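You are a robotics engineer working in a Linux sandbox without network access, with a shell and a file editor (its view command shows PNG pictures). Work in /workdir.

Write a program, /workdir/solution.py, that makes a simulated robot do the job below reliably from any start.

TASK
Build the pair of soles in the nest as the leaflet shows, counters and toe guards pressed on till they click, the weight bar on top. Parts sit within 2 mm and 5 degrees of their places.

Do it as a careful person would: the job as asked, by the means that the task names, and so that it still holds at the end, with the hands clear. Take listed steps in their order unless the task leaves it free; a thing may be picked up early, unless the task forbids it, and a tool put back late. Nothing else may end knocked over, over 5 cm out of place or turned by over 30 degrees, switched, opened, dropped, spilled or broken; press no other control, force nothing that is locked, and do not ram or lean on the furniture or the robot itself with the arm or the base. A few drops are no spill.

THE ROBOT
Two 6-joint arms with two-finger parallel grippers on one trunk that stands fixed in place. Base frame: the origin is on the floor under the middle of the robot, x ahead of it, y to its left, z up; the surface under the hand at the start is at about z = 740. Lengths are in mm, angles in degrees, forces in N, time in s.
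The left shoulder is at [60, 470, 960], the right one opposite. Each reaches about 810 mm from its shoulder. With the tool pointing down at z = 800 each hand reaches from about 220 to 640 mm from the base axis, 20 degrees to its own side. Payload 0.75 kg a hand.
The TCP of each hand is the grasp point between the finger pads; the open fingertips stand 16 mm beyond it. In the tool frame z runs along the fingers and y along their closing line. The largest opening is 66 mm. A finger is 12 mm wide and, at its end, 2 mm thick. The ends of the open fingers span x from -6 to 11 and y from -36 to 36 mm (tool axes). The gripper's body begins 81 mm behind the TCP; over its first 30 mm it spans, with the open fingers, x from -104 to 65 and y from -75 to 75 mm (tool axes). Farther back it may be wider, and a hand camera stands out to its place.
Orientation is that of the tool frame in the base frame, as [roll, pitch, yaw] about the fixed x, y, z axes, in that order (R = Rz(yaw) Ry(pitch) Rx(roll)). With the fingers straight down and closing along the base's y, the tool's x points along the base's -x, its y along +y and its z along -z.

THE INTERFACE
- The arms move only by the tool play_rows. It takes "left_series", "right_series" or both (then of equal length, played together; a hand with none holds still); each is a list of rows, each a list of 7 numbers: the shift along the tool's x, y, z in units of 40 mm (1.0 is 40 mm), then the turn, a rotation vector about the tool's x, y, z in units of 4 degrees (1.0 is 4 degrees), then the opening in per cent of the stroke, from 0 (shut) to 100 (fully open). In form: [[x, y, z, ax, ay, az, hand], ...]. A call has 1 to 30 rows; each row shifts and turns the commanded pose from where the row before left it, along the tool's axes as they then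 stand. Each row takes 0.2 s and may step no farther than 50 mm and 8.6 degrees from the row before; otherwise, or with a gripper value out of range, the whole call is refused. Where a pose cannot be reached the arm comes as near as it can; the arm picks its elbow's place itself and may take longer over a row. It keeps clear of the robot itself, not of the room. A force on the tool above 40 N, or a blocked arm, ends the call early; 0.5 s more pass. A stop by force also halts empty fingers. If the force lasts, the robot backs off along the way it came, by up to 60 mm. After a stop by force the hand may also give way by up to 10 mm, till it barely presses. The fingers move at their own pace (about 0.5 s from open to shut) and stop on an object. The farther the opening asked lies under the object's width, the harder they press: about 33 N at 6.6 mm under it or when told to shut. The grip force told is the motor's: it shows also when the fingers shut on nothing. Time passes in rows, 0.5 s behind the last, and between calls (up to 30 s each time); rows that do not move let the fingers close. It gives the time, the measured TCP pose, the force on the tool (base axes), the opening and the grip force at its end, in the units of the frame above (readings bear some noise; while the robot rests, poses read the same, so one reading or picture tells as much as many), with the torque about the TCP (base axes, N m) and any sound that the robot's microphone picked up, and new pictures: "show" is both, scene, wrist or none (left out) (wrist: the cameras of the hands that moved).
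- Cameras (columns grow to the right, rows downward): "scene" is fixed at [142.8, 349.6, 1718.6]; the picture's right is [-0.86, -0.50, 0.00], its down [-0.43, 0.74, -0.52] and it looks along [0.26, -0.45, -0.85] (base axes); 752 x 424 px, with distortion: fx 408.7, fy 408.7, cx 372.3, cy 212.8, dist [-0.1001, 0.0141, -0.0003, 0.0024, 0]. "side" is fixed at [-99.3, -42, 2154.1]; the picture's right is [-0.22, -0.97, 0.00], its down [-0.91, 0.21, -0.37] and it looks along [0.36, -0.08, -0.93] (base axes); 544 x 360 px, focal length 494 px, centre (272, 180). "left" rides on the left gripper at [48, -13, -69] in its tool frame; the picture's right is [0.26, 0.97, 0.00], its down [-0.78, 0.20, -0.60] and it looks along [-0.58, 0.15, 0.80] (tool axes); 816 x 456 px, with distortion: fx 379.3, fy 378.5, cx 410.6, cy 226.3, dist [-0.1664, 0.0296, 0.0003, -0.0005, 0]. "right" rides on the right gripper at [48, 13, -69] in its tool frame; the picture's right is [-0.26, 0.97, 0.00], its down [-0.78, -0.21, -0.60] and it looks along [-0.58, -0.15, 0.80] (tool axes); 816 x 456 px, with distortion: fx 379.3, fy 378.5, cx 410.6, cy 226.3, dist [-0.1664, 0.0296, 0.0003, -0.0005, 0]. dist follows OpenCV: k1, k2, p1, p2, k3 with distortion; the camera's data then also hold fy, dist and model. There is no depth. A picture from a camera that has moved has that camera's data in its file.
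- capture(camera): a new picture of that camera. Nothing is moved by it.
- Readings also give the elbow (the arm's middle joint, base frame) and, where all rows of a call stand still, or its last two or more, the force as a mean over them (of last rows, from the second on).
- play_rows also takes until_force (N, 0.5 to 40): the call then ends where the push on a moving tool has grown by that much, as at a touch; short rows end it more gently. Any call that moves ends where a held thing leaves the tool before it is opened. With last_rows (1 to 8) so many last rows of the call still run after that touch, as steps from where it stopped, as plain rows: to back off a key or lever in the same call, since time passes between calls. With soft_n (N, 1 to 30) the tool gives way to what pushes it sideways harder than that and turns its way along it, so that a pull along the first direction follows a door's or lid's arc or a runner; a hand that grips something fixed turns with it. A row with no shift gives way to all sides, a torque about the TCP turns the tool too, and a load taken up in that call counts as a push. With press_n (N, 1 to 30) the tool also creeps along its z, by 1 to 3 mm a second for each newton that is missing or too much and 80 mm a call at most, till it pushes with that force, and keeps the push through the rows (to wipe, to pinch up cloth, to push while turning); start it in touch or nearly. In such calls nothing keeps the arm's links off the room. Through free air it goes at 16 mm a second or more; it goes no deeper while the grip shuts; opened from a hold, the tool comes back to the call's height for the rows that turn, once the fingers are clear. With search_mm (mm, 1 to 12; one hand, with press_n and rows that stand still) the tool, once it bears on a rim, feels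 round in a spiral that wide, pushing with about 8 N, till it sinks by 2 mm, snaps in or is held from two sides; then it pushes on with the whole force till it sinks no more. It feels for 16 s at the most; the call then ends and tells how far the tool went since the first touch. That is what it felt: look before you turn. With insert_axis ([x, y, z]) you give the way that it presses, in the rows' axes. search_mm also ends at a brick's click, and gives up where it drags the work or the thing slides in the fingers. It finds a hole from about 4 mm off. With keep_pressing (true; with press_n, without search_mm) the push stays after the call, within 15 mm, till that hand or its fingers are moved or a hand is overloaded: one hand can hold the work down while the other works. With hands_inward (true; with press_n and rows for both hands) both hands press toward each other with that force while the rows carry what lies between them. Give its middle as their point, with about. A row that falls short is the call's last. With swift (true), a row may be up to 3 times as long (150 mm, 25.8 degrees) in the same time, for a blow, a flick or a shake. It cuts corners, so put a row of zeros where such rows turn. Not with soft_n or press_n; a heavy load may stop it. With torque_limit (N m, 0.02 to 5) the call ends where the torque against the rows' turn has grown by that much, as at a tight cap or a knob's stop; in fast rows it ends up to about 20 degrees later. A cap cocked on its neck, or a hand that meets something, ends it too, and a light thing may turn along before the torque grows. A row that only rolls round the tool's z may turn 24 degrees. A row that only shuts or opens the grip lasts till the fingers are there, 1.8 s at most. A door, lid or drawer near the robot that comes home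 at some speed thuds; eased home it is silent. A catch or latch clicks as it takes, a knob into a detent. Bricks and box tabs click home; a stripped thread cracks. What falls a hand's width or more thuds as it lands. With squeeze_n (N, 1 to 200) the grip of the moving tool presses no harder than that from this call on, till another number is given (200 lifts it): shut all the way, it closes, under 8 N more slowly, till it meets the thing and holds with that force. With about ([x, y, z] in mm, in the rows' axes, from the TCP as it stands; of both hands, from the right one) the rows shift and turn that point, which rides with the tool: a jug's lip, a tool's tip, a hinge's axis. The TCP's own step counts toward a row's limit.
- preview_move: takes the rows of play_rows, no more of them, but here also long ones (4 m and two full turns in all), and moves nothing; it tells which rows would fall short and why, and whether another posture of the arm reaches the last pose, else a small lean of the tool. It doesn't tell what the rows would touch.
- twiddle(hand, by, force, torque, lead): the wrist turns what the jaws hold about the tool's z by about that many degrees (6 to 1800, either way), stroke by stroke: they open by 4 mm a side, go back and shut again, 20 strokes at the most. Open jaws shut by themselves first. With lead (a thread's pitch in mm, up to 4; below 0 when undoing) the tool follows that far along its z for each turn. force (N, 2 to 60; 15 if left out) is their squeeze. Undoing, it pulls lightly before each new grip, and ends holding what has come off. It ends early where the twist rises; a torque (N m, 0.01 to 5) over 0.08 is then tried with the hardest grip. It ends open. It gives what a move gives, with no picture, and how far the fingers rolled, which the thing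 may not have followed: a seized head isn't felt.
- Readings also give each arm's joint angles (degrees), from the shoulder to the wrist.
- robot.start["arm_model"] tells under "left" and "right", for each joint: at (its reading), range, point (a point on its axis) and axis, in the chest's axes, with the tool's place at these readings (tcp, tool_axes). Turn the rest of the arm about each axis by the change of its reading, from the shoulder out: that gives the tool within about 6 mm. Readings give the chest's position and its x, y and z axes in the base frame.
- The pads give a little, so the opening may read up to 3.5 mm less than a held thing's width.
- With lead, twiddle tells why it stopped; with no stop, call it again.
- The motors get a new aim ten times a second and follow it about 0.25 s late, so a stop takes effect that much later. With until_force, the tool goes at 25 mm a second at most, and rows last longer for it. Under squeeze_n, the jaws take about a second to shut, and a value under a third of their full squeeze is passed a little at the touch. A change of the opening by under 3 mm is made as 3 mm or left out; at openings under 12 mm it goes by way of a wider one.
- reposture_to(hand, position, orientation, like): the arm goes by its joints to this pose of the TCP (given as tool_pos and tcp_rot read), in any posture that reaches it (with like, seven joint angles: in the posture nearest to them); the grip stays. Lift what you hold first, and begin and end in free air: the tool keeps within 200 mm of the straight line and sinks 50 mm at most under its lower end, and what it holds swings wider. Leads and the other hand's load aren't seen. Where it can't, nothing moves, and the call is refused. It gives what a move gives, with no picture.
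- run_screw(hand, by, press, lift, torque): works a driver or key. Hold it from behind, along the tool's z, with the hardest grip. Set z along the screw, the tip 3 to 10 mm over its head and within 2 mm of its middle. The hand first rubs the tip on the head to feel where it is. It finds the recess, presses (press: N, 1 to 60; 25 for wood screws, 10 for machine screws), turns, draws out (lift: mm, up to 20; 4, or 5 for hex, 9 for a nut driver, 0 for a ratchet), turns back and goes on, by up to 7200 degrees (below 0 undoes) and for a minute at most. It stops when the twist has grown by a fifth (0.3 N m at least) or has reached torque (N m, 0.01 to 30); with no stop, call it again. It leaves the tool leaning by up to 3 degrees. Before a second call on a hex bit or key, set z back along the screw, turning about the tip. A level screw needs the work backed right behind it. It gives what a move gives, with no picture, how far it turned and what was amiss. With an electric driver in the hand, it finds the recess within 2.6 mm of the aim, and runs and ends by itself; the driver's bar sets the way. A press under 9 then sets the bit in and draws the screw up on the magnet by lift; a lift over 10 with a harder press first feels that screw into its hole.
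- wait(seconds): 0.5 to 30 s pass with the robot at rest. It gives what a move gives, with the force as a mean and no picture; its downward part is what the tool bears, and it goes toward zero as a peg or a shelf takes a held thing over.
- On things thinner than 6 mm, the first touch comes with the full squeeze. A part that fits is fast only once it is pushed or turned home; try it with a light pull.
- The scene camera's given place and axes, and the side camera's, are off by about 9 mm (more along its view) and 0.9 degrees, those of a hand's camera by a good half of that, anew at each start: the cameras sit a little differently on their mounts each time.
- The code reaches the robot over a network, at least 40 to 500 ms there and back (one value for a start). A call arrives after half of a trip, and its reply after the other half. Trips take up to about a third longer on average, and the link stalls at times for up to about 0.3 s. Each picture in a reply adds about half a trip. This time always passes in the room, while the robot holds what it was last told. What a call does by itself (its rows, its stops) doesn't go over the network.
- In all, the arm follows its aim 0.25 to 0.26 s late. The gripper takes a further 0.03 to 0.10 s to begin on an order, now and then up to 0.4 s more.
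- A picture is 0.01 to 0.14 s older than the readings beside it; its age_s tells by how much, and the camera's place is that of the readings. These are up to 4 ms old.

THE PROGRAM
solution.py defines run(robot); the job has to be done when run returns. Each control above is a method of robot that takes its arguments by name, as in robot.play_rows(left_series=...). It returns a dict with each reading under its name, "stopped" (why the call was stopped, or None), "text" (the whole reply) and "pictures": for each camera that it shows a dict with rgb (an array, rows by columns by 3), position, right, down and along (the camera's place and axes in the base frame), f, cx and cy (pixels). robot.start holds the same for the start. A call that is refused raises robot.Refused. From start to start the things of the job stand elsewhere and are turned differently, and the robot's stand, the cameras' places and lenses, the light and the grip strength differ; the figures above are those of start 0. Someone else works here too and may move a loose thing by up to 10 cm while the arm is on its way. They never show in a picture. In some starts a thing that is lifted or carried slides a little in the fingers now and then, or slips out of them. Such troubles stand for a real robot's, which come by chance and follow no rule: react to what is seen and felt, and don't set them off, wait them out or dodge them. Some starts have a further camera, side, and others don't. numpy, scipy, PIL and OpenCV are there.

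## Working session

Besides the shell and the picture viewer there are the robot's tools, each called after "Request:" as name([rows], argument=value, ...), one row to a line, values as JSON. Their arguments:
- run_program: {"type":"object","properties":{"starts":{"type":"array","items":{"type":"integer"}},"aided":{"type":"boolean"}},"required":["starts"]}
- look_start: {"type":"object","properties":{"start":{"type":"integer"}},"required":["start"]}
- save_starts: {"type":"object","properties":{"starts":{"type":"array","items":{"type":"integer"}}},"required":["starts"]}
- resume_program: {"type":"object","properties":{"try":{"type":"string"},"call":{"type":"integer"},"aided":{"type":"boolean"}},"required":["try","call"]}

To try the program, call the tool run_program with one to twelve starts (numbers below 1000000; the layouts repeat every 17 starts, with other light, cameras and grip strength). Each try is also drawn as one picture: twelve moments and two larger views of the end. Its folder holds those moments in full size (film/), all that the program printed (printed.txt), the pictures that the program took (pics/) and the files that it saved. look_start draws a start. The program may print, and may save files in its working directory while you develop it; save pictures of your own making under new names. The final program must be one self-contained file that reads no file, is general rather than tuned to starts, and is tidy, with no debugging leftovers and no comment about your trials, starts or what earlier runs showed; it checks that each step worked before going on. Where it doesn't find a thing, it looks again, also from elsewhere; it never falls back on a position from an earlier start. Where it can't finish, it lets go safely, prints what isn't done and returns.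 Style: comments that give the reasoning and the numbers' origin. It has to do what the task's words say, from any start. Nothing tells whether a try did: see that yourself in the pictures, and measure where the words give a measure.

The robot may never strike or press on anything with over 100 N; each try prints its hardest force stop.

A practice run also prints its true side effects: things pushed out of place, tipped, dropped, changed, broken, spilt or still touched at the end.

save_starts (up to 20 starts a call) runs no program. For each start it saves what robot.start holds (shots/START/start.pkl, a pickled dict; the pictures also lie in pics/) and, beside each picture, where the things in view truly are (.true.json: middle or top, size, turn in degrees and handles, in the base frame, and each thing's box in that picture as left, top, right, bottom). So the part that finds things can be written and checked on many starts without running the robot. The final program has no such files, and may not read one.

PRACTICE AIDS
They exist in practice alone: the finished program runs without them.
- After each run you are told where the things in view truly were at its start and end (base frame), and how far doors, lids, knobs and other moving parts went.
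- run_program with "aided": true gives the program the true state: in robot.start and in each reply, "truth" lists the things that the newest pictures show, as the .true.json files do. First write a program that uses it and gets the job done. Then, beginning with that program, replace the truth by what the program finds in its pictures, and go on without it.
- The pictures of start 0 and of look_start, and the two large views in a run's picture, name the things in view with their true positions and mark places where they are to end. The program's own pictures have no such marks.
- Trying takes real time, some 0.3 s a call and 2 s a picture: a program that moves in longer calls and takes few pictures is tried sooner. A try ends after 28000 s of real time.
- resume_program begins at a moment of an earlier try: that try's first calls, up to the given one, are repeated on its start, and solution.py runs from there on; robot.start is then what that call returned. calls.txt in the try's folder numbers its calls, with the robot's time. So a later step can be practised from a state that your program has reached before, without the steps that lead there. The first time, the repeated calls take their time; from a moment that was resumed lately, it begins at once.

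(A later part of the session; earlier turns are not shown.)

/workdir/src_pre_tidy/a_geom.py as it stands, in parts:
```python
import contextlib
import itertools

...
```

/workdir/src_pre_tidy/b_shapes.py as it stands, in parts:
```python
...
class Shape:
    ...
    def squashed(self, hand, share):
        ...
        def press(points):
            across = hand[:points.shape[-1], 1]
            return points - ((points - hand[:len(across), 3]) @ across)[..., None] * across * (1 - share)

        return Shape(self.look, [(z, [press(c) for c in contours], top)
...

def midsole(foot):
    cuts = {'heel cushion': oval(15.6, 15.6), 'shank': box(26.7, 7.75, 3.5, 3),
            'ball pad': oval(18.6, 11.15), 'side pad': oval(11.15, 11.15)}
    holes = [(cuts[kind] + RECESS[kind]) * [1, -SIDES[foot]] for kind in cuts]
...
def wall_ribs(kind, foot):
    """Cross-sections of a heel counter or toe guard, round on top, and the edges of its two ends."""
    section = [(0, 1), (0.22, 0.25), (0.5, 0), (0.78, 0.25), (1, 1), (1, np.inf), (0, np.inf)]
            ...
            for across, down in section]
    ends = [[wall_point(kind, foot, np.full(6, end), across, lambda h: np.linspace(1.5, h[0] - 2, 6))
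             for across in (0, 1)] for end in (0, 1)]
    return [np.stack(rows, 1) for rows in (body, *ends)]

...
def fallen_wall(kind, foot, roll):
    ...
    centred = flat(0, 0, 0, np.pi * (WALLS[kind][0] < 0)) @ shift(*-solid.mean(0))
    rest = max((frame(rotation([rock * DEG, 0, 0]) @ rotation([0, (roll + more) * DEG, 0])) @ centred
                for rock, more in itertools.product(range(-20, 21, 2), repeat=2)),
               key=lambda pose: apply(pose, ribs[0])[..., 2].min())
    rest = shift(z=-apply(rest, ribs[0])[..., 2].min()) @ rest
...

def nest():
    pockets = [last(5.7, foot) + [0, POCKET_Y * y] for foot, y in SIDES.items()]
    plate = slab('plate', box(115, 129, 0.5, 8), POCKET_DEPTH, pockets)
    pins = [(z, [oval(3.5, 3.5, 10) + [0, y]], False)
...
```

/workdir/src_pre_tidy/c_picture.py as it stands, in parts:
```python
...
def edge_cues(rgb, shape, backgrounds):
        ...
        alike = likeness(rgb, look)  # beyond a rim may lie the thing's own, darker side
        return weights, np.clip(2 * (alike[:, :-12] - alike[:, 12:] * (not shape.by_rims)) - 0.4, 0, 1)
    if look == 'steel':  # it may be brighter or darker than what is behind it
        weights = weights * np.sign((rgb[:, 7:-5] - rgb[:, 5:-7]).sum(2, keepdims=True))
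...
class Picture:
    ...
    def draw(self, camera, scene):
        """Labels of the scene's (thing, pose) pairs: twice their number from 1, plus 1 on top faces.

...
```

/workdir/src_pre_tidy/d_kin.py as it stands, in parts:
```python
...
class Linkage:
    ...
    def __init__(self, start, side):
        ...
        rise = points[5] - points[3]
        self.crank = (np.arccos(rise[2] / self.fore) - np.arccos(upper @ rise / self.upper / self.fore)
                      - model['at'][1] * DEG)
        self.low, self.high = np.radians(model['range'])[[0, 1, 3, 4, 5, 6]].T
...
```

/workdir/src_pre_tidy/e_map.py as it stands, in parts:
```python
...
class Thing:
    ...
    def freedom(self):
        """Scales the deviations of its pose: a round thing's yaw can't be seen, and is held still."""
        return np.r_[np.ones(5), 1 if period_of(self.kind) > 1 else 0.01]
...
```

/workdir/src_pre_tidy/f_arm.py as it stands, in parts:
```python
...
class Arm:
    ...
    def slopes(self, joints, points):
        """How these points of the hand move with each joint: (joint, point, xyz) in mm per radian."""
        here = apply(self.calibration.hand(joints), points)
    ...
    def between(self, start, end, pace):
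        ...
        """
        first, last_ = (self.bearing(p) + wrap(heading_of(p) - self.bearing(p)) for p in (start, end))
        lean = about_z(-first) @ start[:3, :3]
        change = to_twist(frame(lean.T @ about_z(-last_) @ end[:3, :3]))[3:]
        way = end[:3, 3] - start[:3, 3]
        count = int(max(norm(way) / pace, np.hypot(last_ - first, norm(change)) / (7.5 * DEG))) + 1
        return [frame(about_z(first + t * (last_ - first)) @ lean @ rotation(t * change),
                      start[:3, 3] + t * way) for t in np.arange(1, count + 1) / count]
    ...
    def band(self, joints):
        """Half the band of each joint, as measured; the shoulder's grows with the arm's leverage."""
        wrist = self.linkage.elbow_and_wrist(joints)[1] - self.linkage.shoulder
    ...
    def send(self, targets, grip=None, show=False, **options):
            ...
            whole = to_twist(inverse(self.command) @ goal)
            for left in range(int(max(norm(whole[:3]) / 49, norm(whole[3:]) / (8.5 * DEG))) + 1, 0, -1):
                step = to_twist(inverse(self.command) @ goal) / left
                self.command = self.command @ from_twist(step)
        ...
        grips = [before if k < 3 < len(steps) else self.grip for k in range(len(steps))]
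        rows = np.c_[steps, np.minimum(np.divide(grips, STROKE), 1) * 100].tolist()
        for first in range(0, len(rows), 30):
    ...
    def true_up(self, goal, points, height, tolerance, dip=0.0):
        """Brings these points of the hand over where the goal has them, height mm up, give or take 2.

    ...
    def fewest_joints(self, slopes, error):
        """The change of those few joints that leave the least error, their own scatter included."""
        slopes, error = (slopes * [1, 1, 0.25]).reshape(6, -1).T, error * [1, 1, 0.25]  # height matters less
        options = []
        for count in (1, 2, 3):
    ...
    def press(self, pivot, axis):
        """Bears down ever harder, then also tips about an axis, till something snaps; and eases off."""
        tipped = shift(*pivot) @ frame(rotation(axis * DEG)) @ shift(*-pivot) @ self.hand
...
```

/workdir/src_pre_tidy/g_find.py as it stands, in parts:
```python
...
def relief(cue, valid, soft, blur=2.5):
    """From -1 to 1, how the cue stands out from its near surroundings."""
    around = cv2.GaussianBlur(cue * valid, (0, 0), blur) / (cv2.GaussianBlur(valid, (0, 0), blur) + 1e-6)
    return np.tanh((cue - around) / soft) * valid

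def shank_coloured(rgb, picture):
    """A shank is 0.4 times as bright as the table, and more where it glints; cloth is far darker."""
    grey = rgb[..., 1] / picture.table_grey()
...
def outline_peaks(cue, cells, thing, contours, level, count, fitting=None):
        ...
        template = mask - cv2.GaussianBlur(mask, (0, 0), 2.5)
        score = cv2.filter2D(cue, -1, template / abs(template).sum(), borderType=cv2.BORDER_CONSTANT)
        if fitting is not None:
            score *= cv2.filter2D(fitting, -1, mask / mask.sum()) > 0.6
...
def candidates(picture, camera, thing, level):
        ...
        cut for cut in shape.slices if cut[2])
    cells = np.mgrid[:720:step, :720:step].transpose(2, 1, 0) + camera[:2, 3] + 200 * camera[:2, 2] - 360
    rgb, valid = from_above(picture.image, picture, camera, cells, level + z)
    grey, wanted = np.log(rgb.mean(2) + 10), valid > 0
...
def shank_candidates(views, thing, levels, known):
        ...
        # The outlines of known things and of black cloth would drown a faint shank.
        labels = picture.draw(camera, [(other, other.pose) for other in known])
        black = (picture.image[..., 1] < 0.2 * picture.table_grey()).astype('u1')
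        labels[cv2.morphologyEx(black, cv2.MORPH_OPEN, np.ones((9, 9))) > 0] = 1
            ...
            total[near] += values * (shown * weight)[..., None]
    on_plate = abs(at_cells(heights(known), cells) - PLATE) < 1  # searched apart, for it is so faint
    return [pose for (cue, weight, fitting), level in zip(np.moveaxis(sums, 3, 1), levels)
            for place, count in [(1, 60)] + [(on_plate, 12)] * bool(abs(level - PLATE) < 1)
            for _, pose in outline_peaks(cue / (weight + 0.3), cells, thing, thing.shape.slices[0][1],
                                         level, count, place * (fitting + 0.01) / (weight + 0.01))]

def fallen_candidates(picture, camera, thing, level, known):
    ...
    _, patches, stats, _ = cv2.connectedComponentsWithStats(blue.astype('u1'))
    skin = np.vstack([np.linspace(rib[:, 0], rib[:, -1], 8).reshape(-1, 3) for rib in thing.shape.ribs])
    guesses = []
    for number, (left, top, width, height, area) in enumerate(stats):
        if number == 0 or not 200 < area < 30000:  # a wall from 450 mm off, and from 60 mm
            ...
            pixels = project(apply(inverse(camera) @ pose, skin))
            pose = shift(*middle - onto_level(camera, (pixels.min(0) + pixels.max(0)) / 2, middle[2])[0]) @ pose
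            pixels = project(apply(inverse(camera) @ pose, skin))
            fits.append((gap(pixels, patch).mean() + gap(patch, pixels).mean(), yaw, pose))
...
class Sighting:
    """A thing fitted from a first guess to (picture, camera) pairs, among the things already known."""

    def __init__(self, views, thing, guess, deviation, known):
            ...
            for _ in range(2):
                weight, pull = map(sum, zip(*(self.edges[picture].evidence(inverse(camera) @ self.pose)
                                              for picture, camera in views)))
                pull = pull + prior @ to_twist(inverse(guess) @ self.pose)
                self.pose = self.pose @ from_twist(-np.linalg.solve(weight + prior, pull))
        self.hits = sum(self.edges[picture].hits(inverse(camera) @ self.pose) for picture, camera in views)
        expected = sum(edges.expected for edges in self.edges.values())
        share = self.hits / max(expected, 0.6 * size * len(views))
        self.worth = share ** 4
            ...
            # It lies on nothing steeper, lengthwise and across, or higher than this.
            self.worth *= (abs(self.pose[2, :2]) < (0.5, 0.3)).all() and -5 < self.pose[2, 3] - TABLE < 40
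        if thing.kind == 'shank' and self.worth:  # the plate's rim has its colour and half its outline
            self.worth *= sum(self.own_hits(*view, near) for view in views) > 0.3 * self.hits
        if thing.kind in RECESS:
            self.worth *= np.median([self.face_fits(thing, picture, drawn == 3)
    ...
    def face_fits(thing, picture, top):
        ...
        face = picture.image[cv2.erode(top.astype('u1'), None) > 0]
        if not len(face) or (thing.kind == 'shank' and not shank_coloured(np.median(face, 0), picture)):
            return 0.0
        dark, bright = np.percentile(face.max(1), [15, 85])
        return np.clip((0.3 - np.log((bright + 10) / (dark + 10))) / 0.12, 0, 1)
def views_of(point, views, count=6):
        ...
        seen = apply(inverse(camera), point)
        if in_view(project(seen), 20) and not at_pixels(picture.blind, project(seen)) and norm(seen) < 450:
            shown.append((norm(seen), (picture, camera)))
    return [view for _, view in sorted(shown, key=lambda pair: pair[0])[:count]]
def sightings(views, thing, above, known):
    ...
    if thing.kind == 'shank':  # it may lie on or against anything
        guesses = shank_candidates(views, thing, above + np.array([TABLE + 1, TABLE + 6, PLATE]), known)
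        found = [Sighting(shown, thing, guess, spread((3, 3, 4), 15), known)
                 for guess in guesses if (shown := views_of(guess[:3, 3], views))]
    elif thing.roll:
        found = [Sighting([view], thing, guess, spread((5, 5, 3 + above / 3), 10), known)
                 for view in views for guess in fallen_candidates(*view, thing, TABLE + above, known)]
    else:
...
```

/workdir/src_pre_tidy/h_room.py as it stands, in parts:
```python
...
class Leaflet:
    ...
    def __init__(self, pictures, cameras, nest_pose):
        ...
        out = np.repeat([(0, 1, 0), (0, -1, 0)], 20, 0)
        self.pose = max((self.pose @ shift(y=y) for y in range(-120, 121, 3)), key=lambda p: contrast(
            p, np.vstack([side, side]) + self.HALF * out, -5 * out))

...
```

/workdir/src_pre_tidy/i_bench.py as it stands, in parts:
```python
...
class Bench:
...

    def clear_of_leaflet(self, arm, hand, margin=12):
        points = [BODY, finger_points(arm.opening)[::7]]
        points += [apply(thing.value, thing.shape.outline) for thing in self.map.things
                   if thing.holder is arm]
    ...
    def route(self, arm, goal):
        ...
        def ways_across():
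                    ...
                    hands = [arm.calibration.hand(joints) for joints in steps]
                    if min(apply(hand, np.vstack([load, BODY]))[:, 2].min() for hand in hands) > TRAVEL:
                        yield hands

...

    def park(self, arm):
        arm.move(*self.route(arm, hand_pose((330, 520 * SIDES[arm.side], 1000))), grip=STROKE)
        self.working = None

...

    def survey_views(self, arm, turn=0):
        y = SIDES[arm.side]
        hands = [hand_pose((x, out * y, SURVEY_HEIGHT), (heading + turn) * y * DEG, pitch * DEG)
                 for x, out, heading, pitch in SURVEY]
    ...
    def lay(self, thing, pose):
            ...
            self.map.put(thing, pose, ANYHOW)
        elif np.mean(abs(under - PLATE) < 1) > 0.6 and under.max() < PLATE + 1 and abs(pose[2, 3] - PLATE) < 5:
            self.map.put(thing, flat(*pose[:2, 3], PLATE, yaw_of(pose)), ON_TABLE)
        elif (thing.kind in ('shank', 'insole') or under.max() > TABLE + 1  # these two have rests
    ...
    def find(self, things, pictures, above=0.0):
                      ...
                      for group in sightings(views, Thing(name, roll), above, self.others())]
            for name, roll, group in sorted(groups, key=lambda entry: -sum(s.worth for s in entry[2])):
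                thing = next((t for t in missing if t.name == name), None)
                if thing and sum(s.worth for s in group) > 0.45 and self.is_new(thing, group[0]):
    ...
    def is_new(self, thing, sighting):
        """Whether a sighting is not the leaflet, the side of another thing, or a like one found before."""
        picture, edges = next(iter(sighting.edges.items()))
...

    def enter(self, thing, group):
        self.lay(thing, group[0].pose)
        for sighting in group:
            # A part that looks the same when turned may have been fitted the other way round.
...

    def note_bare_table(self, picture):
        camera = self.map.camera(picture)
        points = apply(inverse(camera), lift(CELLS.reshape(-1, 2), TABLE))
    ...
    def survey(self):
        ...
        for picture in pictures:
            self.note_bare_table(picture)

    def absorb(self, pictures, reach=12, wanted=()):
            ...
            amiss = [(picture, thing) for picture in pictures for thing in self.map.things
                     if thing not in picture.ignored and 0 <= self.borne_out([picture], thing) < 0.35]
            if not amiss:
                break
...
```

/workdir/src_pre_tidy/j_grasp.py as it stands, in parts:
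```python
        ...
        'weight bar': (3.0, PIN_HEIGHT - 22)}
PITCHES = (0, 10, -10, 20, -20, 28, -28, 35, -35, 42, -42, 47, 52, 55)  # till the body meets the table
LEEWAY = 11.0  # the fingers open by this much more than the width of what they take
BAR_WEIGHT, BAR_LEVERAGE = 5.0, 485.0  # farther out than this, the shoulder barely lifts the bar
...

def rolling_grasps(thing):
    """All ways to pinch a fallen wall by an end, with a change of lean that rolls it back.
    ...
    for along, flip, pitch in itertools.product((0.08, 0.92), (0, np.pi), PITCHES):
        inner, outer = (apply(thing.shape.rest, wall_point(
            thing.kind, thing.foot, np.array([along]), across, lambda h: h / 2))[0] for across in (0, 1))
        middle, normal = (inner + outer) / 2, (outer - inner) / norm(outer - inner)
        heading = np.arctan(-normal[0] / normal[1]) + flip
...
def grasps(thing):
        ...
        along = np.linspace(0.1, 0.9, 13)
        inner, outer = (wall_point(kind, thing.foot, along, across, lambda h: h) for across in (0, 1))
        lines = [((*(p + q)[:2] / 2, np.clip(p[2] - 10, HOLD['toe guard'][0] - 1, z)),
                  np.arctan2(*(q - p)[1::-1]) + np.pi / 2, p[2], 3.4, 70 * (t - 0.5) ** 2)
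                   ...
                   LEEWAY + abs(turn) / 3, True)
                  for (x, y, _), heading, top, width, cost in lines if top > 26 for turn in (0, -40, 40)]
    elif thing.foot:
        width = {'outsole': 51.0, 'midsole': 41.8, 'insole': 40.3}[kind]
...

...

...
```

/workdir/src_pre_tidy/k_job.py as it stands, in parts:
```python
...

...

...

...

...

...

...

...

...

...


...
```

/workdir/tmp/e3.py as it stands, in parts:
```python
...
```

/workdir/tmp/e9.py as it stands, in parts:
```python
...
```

```bash
cd /workdir && cat > tmp/e11.py <<'EOF'
exec(open('/workdir/tmp/ed.py').read())

# ---- a_geom
sub('a_geom.py','import contextlib\n','''"""Builds a pair of soles in their nest, in the leaflet's order, and lays the weight bar on top.

The hands are some millimetres and degrees off their readings, while the parts have about a
millimetre of play. So everything goes by the hand cameras:

- Each part has a model of its shape. One filter fits these models, and the errors of both arms,
  to the edges in the pictures; each new picture refines all of them.
- A part is looked at before it is taken, measured in the fingers, lined up over its seat in the
  same picture, and looked at from two sides when it is in. Toe guards and heel counters (the
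  "walls") count only if their click was heard.
- Whatever goes wrong raises Setback. The hand is then freed, the part is looked for, and the next
  move is chosen from where things lie now.
"""
import contextlib
''')

# ---- b_shapes
f='b_shapes.py'
sub(f,'''            return points - ((points - hand[:len(across), 3]) @ across)[..., None] * across * (1 - share)
''','''            aside = (points - hand[:len(across), 3]) @ across
            return points - aside[..., None] * across * (1 - share)
''')
sub(f,'"""Cross-sections of a heel counter or toe guard, round on top, and the edges of its two ends."""','"""Cross-sections of a wall, which is round on top, and the edges of its two ends."""')
sub(f,'''    ends = [[wall_point(kind, foot, np.full(6, end), across, lambda h: np.linspace(1.5, h[0] - 2, 6))
             for across in (0, 1)] for end in (0, 1)]''','''    ends = [[wall_point(kind, foot, np.full(6, end), across,
                        lambda h: np.linspace(1.5, h[0] - 2, 6))
             for across in (0, 1)] for end in (0, 1)]''')
sub(f,'''    rest = max((frame(rotation([rock * DEG, 0, 0]) @ rotation([0, (roll + more) * DEG, 0])) @ centred
                for rock, more in itertools.product(range(-20, 21, 2), repeat=2)),
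               key=lambda pose: apply(pose, ribs[0])[..., 2].min())''','''    poses = (frame(rotation([rock * DEG, 0, 0]) @ rotation([0, (roll + more) * DEG, 0])) @ centred
             for rock, more in itertools.product(range(-20, 21, 2), repeat=2))
    rest = max(poses, key=lambda pose: apply(pose, ribs[0])[..., 2].min())''')
sub(f,'def midsole(foot):\n','def midsole(foot):\n    """14 mm thick, with four recesses that are 8 mm deep and 0.6 mm wider than their parts."""\n')
sub(f,'def nest():\n','def nest():\n    """The plate from its pockets\' floor up, with the two pins that guide the weight bar."""\n')

# ---- c_picture
f='c_picture.py'
sub(f,'''        return weights, np.clip(2 * (alike[:, :-12] - alike[:, 12:] * (not shape.by_rims)) - 0.4, 0, 1)
''','''        drop = alike[:, :-12] - alike[:, 12:] * (not shape.by_rims)
        return weights, np.clip(2 * drop - 0.4, 0, 1)
''')
sub(f,'''"""Labels of the scene's (thing, pose) pairs: twice their number from 1, plus 1 on top faces.''','''"""Labels of the scene's (thing, pose) pairs: twice their number from 1, plus 1 on tops.''')

# ---- d_kin
sub('d_kin.py','''        self.crank = (np.arccos(rise[2] / self.fore) - np.arccos(upper @ rise / self.upper / self.fore)
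                      - model['at'][1] * DEG)''','''        bend = np.arccos(upper @ rise / self.upper / self.fore)
        self.crank = np.arccos(rise[2] / self.fore) - bend - model['at'][1] * DEG''')

# ---- e_map
sub('e_map.py','''"""Scales the deviations of its pose: a round thing's yaw can't be seen, and is held still."""''','''"""Scales its pose's deviations: a round thing's yaw can't be seen, and is held still."""''')

# ---- f_arm
f='f_arm.py'
sub(f,'''"""How these points of the hand move with each joint: (joint, point, xyz) in mm per radian."""''','''"""How points of the hand move with each joint: (joint, point, xyz) in mm per radian."""''')
sub(f,'''        first, last_ = (self.bearing(p) + wrap(heading_of(p) - self.bearing(p)) for p in (start, end))
        lean = about_z(-first) @ start[:3, :3]
        change = to_twist(frame(lean.T @ about_z(-last_) @ end[:3, :3]))[3:]
        way = end[:3, 3] - start[:3, 3]
        count = int(max(norm(way) / pace, np.hypot(last_ - first, norm(change)) / (7.5 * DEG))) + 1
        return [frame(about_z(first + t * (last_ - first)) @ lean @ rotation(t * change),''','''        first, final = (self.bearing(pose) + wrap(heading_of(pose) - self.bearing(pose))
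                        for pose in (start, end))
        lean = about_z(-first) @ start[:3, :3]
        change = to_twist(frame(lean.T @ about_z(-final) @ end[:3, :3]))[3:]
        way = end[:3, 3] - start[:3, 3]
        count = int(max(norm(way) / pace, np.hypot(final - first, norm(change)) / (7.5 * DEG))) + 1
        return [frame(about_z(first + t * (final - first)) @ lean @ rotation(t * change),''')
sub(f,'''"""Half the band of each joint, as measured; the shoulder's grows with the arm's leverage."""''','''"""Half the band of each joint, as measured; the shoulder's grows with the leverage."""''')
sub(f,'''            for left in range(int(max(norm(whole[:3]) / 49, norm(whole[3:]) / (8.5 * DEG))) + 1, 0, -1):
''','''            # A row may go 50 mm and 8.6 degrees, and counts in units of 40 mm and 4 degrees.
            count = int(max(norm(whole[:3]) / 49, norm(whole[3:]) / (8.5 * DEG))) + 1
            for left in range(count, 0, -1):
''')
sub(f,'np.minimum(np.divide(grips, STROKE), 1)','np.clip(np.divide(grips, STROKE), 0, 1)')
sub(f,'''"""Brings these points of the hand over where the goal has them, height mm up, give or take 2.''','''"""Brings points of the hand over where the goal has them, height mm up, give or take 2.''')
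sub(f,'''        slopes, error = (slopes * [1, 1, 0.25]).reshape(6, -1).T, error * [1, 1, 0.25]  # height matters less
''','''        weights = [1, 1, 0.25]  # height matters less
        slopes, error = (slopes * weights).reshape(6, -1).T, error * weights
''')
sub(f,'''"""Bears down ever harder, then also tips about an axis, till something snaps; and eases off."""''','''"""Bears down ever harder, then also tips about an axis, till a snap; and eases off."""''')

# ---- g_find
f='g_find.py'
sub(f,'''    around = cv2.GaussianBlur(cue * valid, (0, 0), blur) / (cv2.GaussianBlur(valid, (0, 0), blur) + 1e-6)
    return np.tanh((cue - around) / soft) * valid''','''    total, weight = (cv2.GaussianBlur(image, (0, 0), blur) for image in (cue * valid, valid))
    return np.tanh((cue - total / (weight + 1e-6)) / soft) * valid''')
sub(f,'''"""A shank is 0.4 times as bright as the table, and more where it glints; cloth is far darker."""''','''"""A shank is 0.4 times as bright as the table, more where it glints; cloth is far darker."""''')
sub(f,'''        score = cv2.filter2D(cue, -1, template / abs(template).sum(), borderType=cv2.BORDER_CONSTANT)
''','''        template /= abs(template).sum()
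        score = cv2.filter2D(cue, -1, template, borderType=cv2.BORDER_CONSTANT)
''')
sub(f,'''    cells = np.mgrid[:720:step, :720:step].transpose(2, 1, 0) + camera[:2, 3] + 200 * camera[:2, 2] - 360
''','''    middle = camera[:2, 3] + 200 * camera[:2, 2]
    cells = np.mgrid[:720:step, :720:step].transpose(2, 1, 0) + middle - 360
''')
sub(f,'''    on_plate = abs(at_cells(heights(known), cells) - PLATE) < 1  # searched apart, for it is so faint
    return [pose for (cue, weight, fitting), level in zip(np.moveaxis(sums, 3, 1), levels)
            for place, count in [(1, 60)] + [(on_plate, 12)] * bool(abs(level - PLATE) < 1)
            for _, pose in outline_peaks(cue / (weight + 0.3), cells, thing, thing.shape.slices[0][1],
                                         level, count, place * (fitting + 0.01) / (weight + 0.01))]''','''    on_plate = abs(at_cells(heights(known), cells) - PLATE) < 1  # so faint, it is searched apart
    contours = thing.shape.slices[0][1]
    return [pose for (cue, weight, fitting), level in zip(np.moveaxis(sums, 3, 1), levels)
            for place, count in [(1, 60)] + [(on_plate, 12)] * bool(abs(level - PLATE) < 1)
            for _, pose in outline_peaks(cue / (weight + 0.3), cells, thing, contours, level, count,
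                                         place * (fitting + 0.01) / (weight + 0.01))]''')
sub(f,'''    skin = np.vstack([np.linspace(rib[:, 0], rib[:, -1], 8).reshape(-1, 3) for rib in thing.shape.ribs])
''','''    skin = np.vstack([np.linspace(rib[:, 0], rib[:, -1], 8).reshape(-1, 3)
                      for rib in thing.shape.ribs])
''')
sub(f,'''            pose = shift(*middle - onto_level(camera, (pixels.min(0) + pixels.max(0)) / 2, middle[2])[0]) @ pose
''','''            drawn = onto_level(camera, (pixels.min(0) + pixels.max(0)) / 2, middle[2])[0]
            pose = shift(*middle - drawn) @ pose
''')
sub(f,'''"""A thing fitted from a first guess to (picture, camera) pairs, among the things already known."""''','''"""A thing fitted from a first guess to (picture, camera) pairs, among the known things."""''')
sub(f,'''                weight, pull = map(sum, zip(*(self.edges[picture].evidence(inverse(camera) @ self.pose)
                                              for picture, camera in views)))
''','''                evidence = [self.edges[picture].evidence(inverse(camera) @ self.pose)
                            for picture, camera in views]
                weight, pull = map(sum, zip(*evidence))
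''')
sub(f,'''        self.hits = sum(self.edges[picture].hits(inverse(camera) @ self.pose) for picture, camera in views)
''','''        self.hits = sum(self.edges[picture].hits(inverse(camera) @ self.pose)
                        for picture, camera in views)
''')
sub(f,'''            self.worth *= (abs(self.pose[2, :2]) < (0.5, 0.3)).all() and -5 < self.pose[2, 3] - TABLE < 40
        if thing.kind == 'shank' and self.worth:  # the plate's rim has its colour and half its outline
''','''            self.worth *= ((abs(self.pose[2, :2]) < (0.5, 0.3)).all()
                           and -5 < self.pose[2, 3] - TABLE < 40)
        if thing.kind == 'shank' and self.worth:  # the plate's rim has its colour and half its edge
''')
sub(f,'''        if not len(face) or (thing.kind == 'shank' and not shank_coloured(np.median(face, 0), picture)):
            return 0.0
''','''        if not len(face):
            return 0.0
        if thing.kind == 'shank' and not shank_coloured(np.median(face, 0), picture):
            return 0.0
''')
sub(f,'''        if in_view(project(seen), 20) and not at_pixels(picture.blind, project(seen)) and norm(seen) < 450:
''','''        pixel = project(seen)
        if in_view(pixel, 20) and not at_pixels(picture.blind, pixel) and norm(seen) < 450:
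''')
sub(f,'''        guesses = shank_candidates(views, thing, above + np.array([TABLE + 1, TABLE + 6, PLATE]), known)
        found = [Sighting(shown, thing, guess, spread((3, 3, 4), 15), known)
                 for guess in guesses if (shown := views_of(guess[:3, 3], views))]''','''        levels = above + np.array([TABLE + 1, TABLE + 6, PLATE])
        found = [Sighting(shown, thing, guess, spread((3, 3, 4), 15), known)
                 for guess in shank_candidates(views, thing, levels, known)
                 if (shown := views_of(guess[:3, 3], views))]''')
sub(f,'''                 for view in views for guess in fallen_candidates(*view, thing, TABLE + above, known)]''','''                 for view in views
                 for guess in fallen_candidates(*view, thing, TABLE + above, known)]''')

# ---- h_room
sub('h_room.py','''        self.pose = max((self.pose @ shift(y=y) for y in range(-120, 121, 3)), key=lambda p: contrast(
            p, np.vstack([side, side]) + self.HALF * out, -5 * out))''','''        sides = np.vstack([side, side]) + self.HALF * out
        self.pose = max((self.pose @ shift(y=y) for y in range(-120, 121, 3)),
                        key=lambda p: contrast(p, sides, -5 * out))''')

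# ---- i_bench
f='i_bench.py'
sub(f,'''                    if min(apply(hand, np.vstack([load, BODY]))[:, 2].min() for hand in hands) > TRAVEL:
''','''                    swept = np.vstack([apply(hand, np.vstack([load, BODY])) for hand in hands])
                    if swept[:, 2].min() > TRAVEL:
''')
sub(f,'''        elif np.mean(abs(under - PLATE) < 1) > 0.6 and under.max() < PLATE + 1 and abs(pose[2, 3] - PLATE) < 5:
''','''        elif (np.mean(abs(under - PLATE) < 1) > 0.6 and under.max() < PLATE + 1
              and abs(pose[2, 3] - PLATE) < 5):
''')
sub(f,'''            for name, roll, group in sorted(groups, key=lambda entry: -sum(s.worth for s in entry[2])):
''','''            groups.sort(key=lambda entry: -sum(s.worth for s in entry[2]))
            for name, roll, group in groups:
''')
sub(f,'''"""Whether a sighting is not the leaflet, the side of another thing, or a like one found before."""''','''"""Whether a sighting is not the leaflet, another thing's side, or a known like one."""''')
sub(f,'''        labels = picture.draw(camera, [
            (other, other.pose) for other in self.map.things if other.shape.look == thing.shape.look])''','''        labels = picture.draw(camera, [(other, other.pose) for other in self.map.things
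                                       if other.shape.look == thing.shape.look])''')
sub(f,'''                     if thing not in picture.ignored and 0 <= self.borne_out([picture], thing) < 0.35]''','''                     if thing not in picture.ignored
                     and 0 <= self.borne_out([picture], thing) < 0.35]''')
sub(f,'    def clear_of_leaflet(self, arm, hand, margin=12):\n','    def clear_of_leaflet(self, arm, hand, margin=12):\n        """Whether the hand at a pose, with what it holds, stays off the board."""\n')
sub(f,'    def park(self, arm):\n','    def park(self, arm):\n        """Takes the open hand out to its own side, where it is in nobody\'s way."""\n')
sub(f,'    def survey_views(self, arm, turn=0):\n','    def survey_views(self, arm, turn=0):\n        """The (arm, pose) pairs that cover its half of the table, turned by some degrees."""\n')
sub(f,'    def enter(self, thing, group):\n','    def enter(self, thing, group):\n        """Puts a thing on the map, and hands the edges that were found over to their pictures."""\n')
sub(f,'    def note_bare_table(self, picture):\n','    def mark_bare_table(self, picture):\n        """Marks where plain grey shows; nothing unknown stands there."""\n')
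sub(f,'self.note_bare_table(','self.mark_bare_table(',2)

# ---- j_grasp
f='j_grasp.py'
sub(f,'''PITCHES = (0, 10, -10, 20, -20, 28, -28, 35, -35, 42, -42, 47, 52, 55)  # till the body meets the table
''','''# Leans of the hand, up to those at which its body meets the table.
PITCHES = (0, 10, -10, 20, -20, 28, -28, 35, -35, 42, -42, 47, 52, 55)
''')
sub(f,'''        inner, outer = (apply(thing.shape.rest, wall_point(
            thing.kind, thing.foot, np.array([along]), across, lambda h: h / 2))[0] for across in (0, 1))
''','''        faces = [wall_point(thing.kind, thing.foot, np.array([along]), across, lambda h: h / 2)
                 for across in (0, 1)]
        inner, outer = (apply(thing.shape.rest, face)[0] for face in faces)
''')
sub(f,'''        inner, outer = (wall_point(kind, thing.foot, along, across, lambda h: h) for across in (0, 1))
''','''        inner, outer = wall_tops(thing, along)
''')
sub(f,'''def rolling_grasps(thing):''','''def wall_tops(thing, along):
    """Points on the inner and on the outer face of a wall, at its full height."""
    return [wall_point(thing.kind, thing.foot, along, across, lambda h: h) for across in (0, 1)]


def rolling_grasps(thing):''')
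sub(f,'''                  for (x, y, _), heading, top, width, cost in lines if top > 26 for turn in (0, -40, 40)]''','''                  for (x, y, _), heading, top, width, cost in lines if top > 26
                  for turn in (0, -40, 40)]''')
sub(f,'''        lines += [((0, 0, z), turn * DEG, top, 2 * b, 12 + abs(turn) / 5, LEEWAY + abs(turn) / 3, True)
                  for turn in (-35, -18, 18, 35)]''','''        lines += [((0, 0, z), turn * DEG, top, 2 * b, 12 + abs(turn) / 5,
                   LEEWAY + abs(turn) / 3, True) for turn in (-35, -18, 18, 35)]''')
sub(f,'''        lines, lowest, leeway = zip(*(wall_point(thing.kind, thing.foot, np.linspace(0.2, 0.8, 9), across,
                                                 lambda h: h) for across in (0, 1))), 14.5, 26''','''        lines, lowest, leeway = zip(*wall_tops(thing, np.linspace(0.2, 0.8, 9))), 14.5, 26''')
sub(f,'''        left, push = min((unevenness(drift + push * motion), push) for push in np.linspace(-2, 2, 40))
''','''        left, push = min((unevenness(drift + push * motion), push)
                         for push in np.linspace(-2, 2, 40))
''')
sub(f,'''        return (max(0, 1 - spare / (20 * DEG)) * 4''','''        overhang = max(0, arm.leverage(hand) - BAR_LEVERAGE) * (self.thing.kind == 'weight bar')
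        return (max(0, 1 - spare / (20 * DEG)) * 4''')
sub(f,'''(60 * DEG)) * 5
                + max(0, arm.leverage(hand) - BAR_LEVERAGE) / 30 * (self.thing.kind == 'weight bar'))''','''(60 * DEG)) * 5 + overhang / 30)''')
sub(f,'''            first = np.inf if exact and grasp.rough else grasp.cost + self.strain(arm, start @ grasp.hand)
''','''            if exact and grasp.rough:
                continue
            first = grasp.cost + self.strain(arm, start @ grasp.hand)
''')
sub(f,'''"""Poses on the bare table where the thing has room, with the fingers, in the arms' middle."""''','''"""Poses on the bare table, between the arms, where thing and fingers have room."""''')
sub(f,'''"""The cheapest way to a spot from which the goals are in reach: (cost, arm, grasp, spot)."""''','''"""The cheapest (cost, arm, grasp, spot) that brings the goals within reach."""''')
sub(f,'''(goals or self.thing.roll):  # a fallen wall may need a further turn''','''(goals or self.thing.roll):  # a fallen wall may need two turns''')
sub(f,'''"""The hand's pose after the shortest slide over bare table that lets it lift the held bar."""''','''"""The hand's pose after the shortest slide over bare table that lets it lift the bar."""''')
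sub(f,'''                if ((at_cells(self.far, swept) > TABLE).any() or at_cells(self.unknown, swept).mean() > 0.1
                        or arm.solve(hand, 2 * DEG) is None or not self.bench.clear_of_leaflet(arm, hand, 6)):''','''                if ((at_cells(self.far, swept) > TABLE).any()
                        or at_cells(self.unknown, swept).mean() > 0.1
                        or arm.solve(hand, 2 * DEG) is None
                        or not self.bench.clear_of_leaflet(arm, hand, 6)):''')
sub(f,'''        costs = [(norm((spot - self.thing.pose)[:2, 3]) / 50 + self.strain(arm, spot @ grasp.release), spot)
                 for spot in self.free_spots()]''','''        here = self.thing.pose
        costs = [(norm((spot - here)[:2, 3]) / 50 + self.strain(arm, spot @ grasp.release), spot)
                 for spot in self.free_spots()]''')
sub(f,'def crowding(self, arm, hand, opening)','def crowding(self, hand, opening)')
sub(f,'self.crowding(arm, ','self.crowding(',3)

# ---- k_job
f='k_job.py'
sub(f,'''GUIDED = (*WALLS, 'midsole', 'insole', 'weight bar')  # led down by hand; the others drop in from the rim
''','''# These are led down by hand; the others have no room for the fingers and drop in from the rim.
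GUIDED = (*WALLS, 'midsole', 'insole', 'weight bar')
''')
sub(f,'# 15 N hold the light parts without marring them; those that bear a load get the full squeeze.','# 15 N hold the light parts without marring them; what bears a load gets the full squeeze.')
sub(f,'''"""Enters a thing as held: where the open hand found it, centred and squared by the fingers."""''','''"""Enters a thing as held: where the open hand found it, but centred and squared."""''')
sub(f,'''        self.map.put(thing, from_twist(off) @ inverse(grasp.hand), spread((0.6, 0.6, 0.4), 1.5), arm)
''','''        held = from_twist(off) @ inverse(grasp.hand)
        self.map.put(thing, held, spread((0.6, 0.6, 0.4), 1.5), arm)
''')
sub(f,'''        pose = thing.pose
        self.map.put(thing, flat(*pose[:2, 3], level, yaw_of(pose)), spread((1, 1, 1.5), (2, 2, 1.5)))
''','''        pose = flat(*thing.pose[:2, 3], level, yaw_of(thing.pose))
        self.map.put(thing, pose, spread((1, 1, 1.5), (2, 2, 1.5)))
''')
sub(f,'''            steps = np.eye(6)[[0, 2, 4, 5]] * spread(3, 8)
''','''            steps = np.eye(6)[[0, 2, 4, 5]] * spread(3, 8)
            steps = np.vstack([0 * steps[0], steps, -steps, 2 * steps, -2 * steps])
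''')
sub(f,'''                        for step in np.vstack([0 * steps[0], steps, -steps, 2 * steps, -2 * steps])),
                       key=lambda sighting: sighting.hits)''','''                        for step in steps), key=lambda sighting: sighting.hits)''')
sub(f,'# Pressed at its bend a wall rears up at its ends, and clicks only once they are down too.','# Pressed at its bend a wall rears up at its ends, and clicks only once they are down.')
sub(f,'''"""Puts the held thing into its seat; seat is a function, as the pictures keep refining it."""''','''"""Puts the held thing into its seat, which is a function, as pictures keep refining it."""''')
sub(f,'''"""Pushes a thing that has stuck on its way in down to its seat, with the shut fingertips."""''','''"""Pushes a thing that has stuck on its way in down to its seat, with shut fingertips."""''')
sub(f,'''"""Shoves a thing a millimetre or so with a closing finger, which is far finer than the arm."""''','''"""Shoves a thing a millimetre or so with a closing finger, which is finer than the arm."""''')
sub(f,'''                arm.set_grip(2 * (max(-np.sign(grasp.push) * facing) - abs(grasp.push)), squeeze_n=15)
''','''                touch = max(-np.sign(grasp.push) * facing)
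                arm.set_grip(2 * (touch - abs(grasp.push)), squeeze_n=15)
''')
sub(f,'arm.snapped:  # lifting it now would lift the whole sole','arm.snapped:  # lifting it would lift the whole sole')
sub(f,'''        rgb = at_pixels(picture.image, project(apply(inverse(self.map.camera(picture)) @ seat, rings)))
''','''        seen = inverse(self.map.camera(picture)) @ seat
        rgb = at_pixels(picture.image, project(apply(seen, rings)))
''')
sub(f,'''"""Whether the map has a thing on its seat; one that lies on a rim is 3.6 mm high or more."""''','''"""Whether the map has a thing on its seat; on a rim it would be 3.6 mm high or more."""''')
sub(f,'''        return self.pictures_from(self.views(seat[:3, 3], 150 + thing.shape.radius, 2, apart=95 * DEG))
''','''        views = self.views(seat[:3, 3], 150 + thing.shape.radius, 2, apart=95 * DEG)
        return self.pictures_from(views)
''')
sub(f,'''all([self.fills_recess(picture, thing, seat) for picture in pictures]):''','''all(self.fills_recess(picture, thing, seat) for picture in pictures):''')
sub(f,'''        return thing in self.map.things and (thing.clicked if kind in WALLS else self.sits(thing, kind, foot))
''','''        if thing not in self.map.things:
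            return False
        return thing.clicked if kind in WALLS else self.sits(thing, kind, foot)
''')
sub(f,'''"""Makes the next move toward filling a seat: clears the way, hands the part on, or fits it."""''','''"""The next move toward filling a seat: clear the way, hand the part on, or fit it."""''')
sub(f,'''        height = {'insole': HOVER, 'midsole': 3.0}.get(kind, (kind not in GUIDED) * (HOLD[kind][1] + HOVER))
''','''        # How high over its seat the fingers let it go.
        height = ({'insole': HOVER, 'midsole': 3.0}.get(kind, 0) if kind in GUIDED
                  else HOLD[kind][1] + HOVER)
''')
sub(f,'''"""The places of a sole's parts, going by the nest alone, and how far each lies off its own."""''','''"""The places of a sole's parts, by the nest alone, and how far each lies off its own."""''')
sub(f,'''"""Brings a finished sole back to the middle of its pocket, from where pressing has shoved it.''','''"""Brings a finished sole back to the middle of its pocket, where pressing has shoved it.''')
sub(f,'''            _, arm, grasp, _, thing = min(
                ((*Planner(self, part, straddles(part, places, drift)).best(part.pose, [part.pose]), part)
                 for part in self.sole(foot) if part.kind in ('outsole', *WALLS)), key=lambda plan: plan[0])
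''','''            planners = [Planner(self, part, straddles(part, places, drift))
                        for part in self.sole(foot) if part.kind in ('outsole', *WALLS)]
            plans = [(*p.best(p.thing.pose, [p.thing.pose]), p.thing) for p in planners]
            _, arm, grasp, _, thing = min(plans, key=lambda plan: plan[0])
''')
sub(f,'''        return [f'{foot or ""} {kind}'.strip() for kind, foot in ORDER if (kind, foot) not in self.built]''','''        return [f'{foot or ""} {kind}'.strip() for kind, foot in ORDER
                if (kind, foot) not in self.built]''')
sub(f,'    def take(self, thing, arm, grasp):\n','    def take(self, thing, arm, grasp):\n        """Grips a thing, after two last looks at it on the way down: it may have been moved."""\n')
sub(f,'    def let_go(self, thing, level):\n','    def let_go(self, thing, level):\n        """Opens the fingers, leaving the thing on a level, and draws the hand straight up."""\n')
sub(f,'def run(robot):\n','def run(robot):\n    """Does the job, leaves the hands clear, and prints what could not be done."""\n')
EOF
python tmp/e11.py && python build.py && python tmp/lint.py; awk 'length>100 {print FNR": "$0}' solution.py
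```

```text
[]
```

```bash
cd /workdir && python - <<'EOF'
exec(open('/workdir/tmp/ed.py').read())
sub('k_job.py','Brings a finished sole back to the middle of its pocket, where pressing has shoved it.','Brings a finished sole, which pressing has shoved, back to the middle of its pocket.')
sub('b_shapes.py','14 mm thick, with four recesses that are 8 mm deep and 0.6 mm wider than their parts.','14 mm thick, with four recesses that leave their parts some 0.6 mm a side.')
EOF
python build.py && cat > tmp/eq.py <<'EOF'
import sys,pickle,glob,os,time,cv2,importlib.util
cv2.setNumThreads(1)
path,run,out=sys.argv[1:4]
spec=importlib.util.spec_from_file_location('sol',path);m=importlib.util.module_from_spec(spec);spec.loader.exec_module(m)
class Fake:
    class Refused(Exception): pass
    def __init__(s,run):
        s.start,s.L=pickle.load(open(run+'/log.pkl','rb'));s.n=0;s.calls=[]
        fs=[f for f in sorted(glob.glob(run+'/pics/*.png'),key=lambda f:(int(os.path.basename(f).split('_')[0]),f)) if '/000_' not in f]
        ks=[(m,c) for m,(_,_,r) in enumerate(s.L,1) for c in sorted(r.get('pictures') or {})]
        s.f=dict(zip(ks,fs[len(fs)-len(ks):]))
    def next(s,**kw):
        s.calls.append(kw);s.n+=1;r=dict(s.L[s.n-1][2])
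        r['pictures']={c:{'rgb':cv2.imread(s.f[s.n,c])[...,::-1]} for c in r.get('pictures') or {}}
        return r
    play_rows=capture=next
R=Fake(run)
try: m.run(R)
except Exception as e: print('exc',repr(e))
print(len(R.calls),len(R.L))
pickle.dump(R.calls,open(out,'wb'))
EOF
export OMP_NUM_THREADS=1 OPENBLAS_NUM_THREADS=1; (time python tmp/eq.py tmp/solution_pre_tidy.py runs/039_start49 tmp/eq_a.pkl) 2>&1 | tail -5 & (time python tmp/eq.py solution.py runs/039_start49 tmp/eq_b.pkl) 2>&1 | tail -5; wait
python - <<'EOF'
import pickle,numpy as np
a,b=(pickle.load(open('/workdir/tmp/eq_%s.pkl'%k,'rb')) for k in 'ab')
w=0
for i,(p,q) in enumerate(zip(a,b)):
    assert p.keys()==q.keys(),i
    for k in p:
        if k.endswith('series'): w=max(w,abs(np.array(p[k])-np.array(q[k])).max())
        else: assert p[k]==q[k]
print(len(a),len(b),w)
EOF
```

```text
512 547

real	3m28.982s
user	3m24.256s
sys	0m1.287s
547 547

real	3m32.537s
user	3m29.256s
sys	0m1.019sTraceback (most recent call last):
  File "<stdin>", line 7, in <module>
ValueError: operands could not be broadcast together with shapes (4,7) (7,7) 
```

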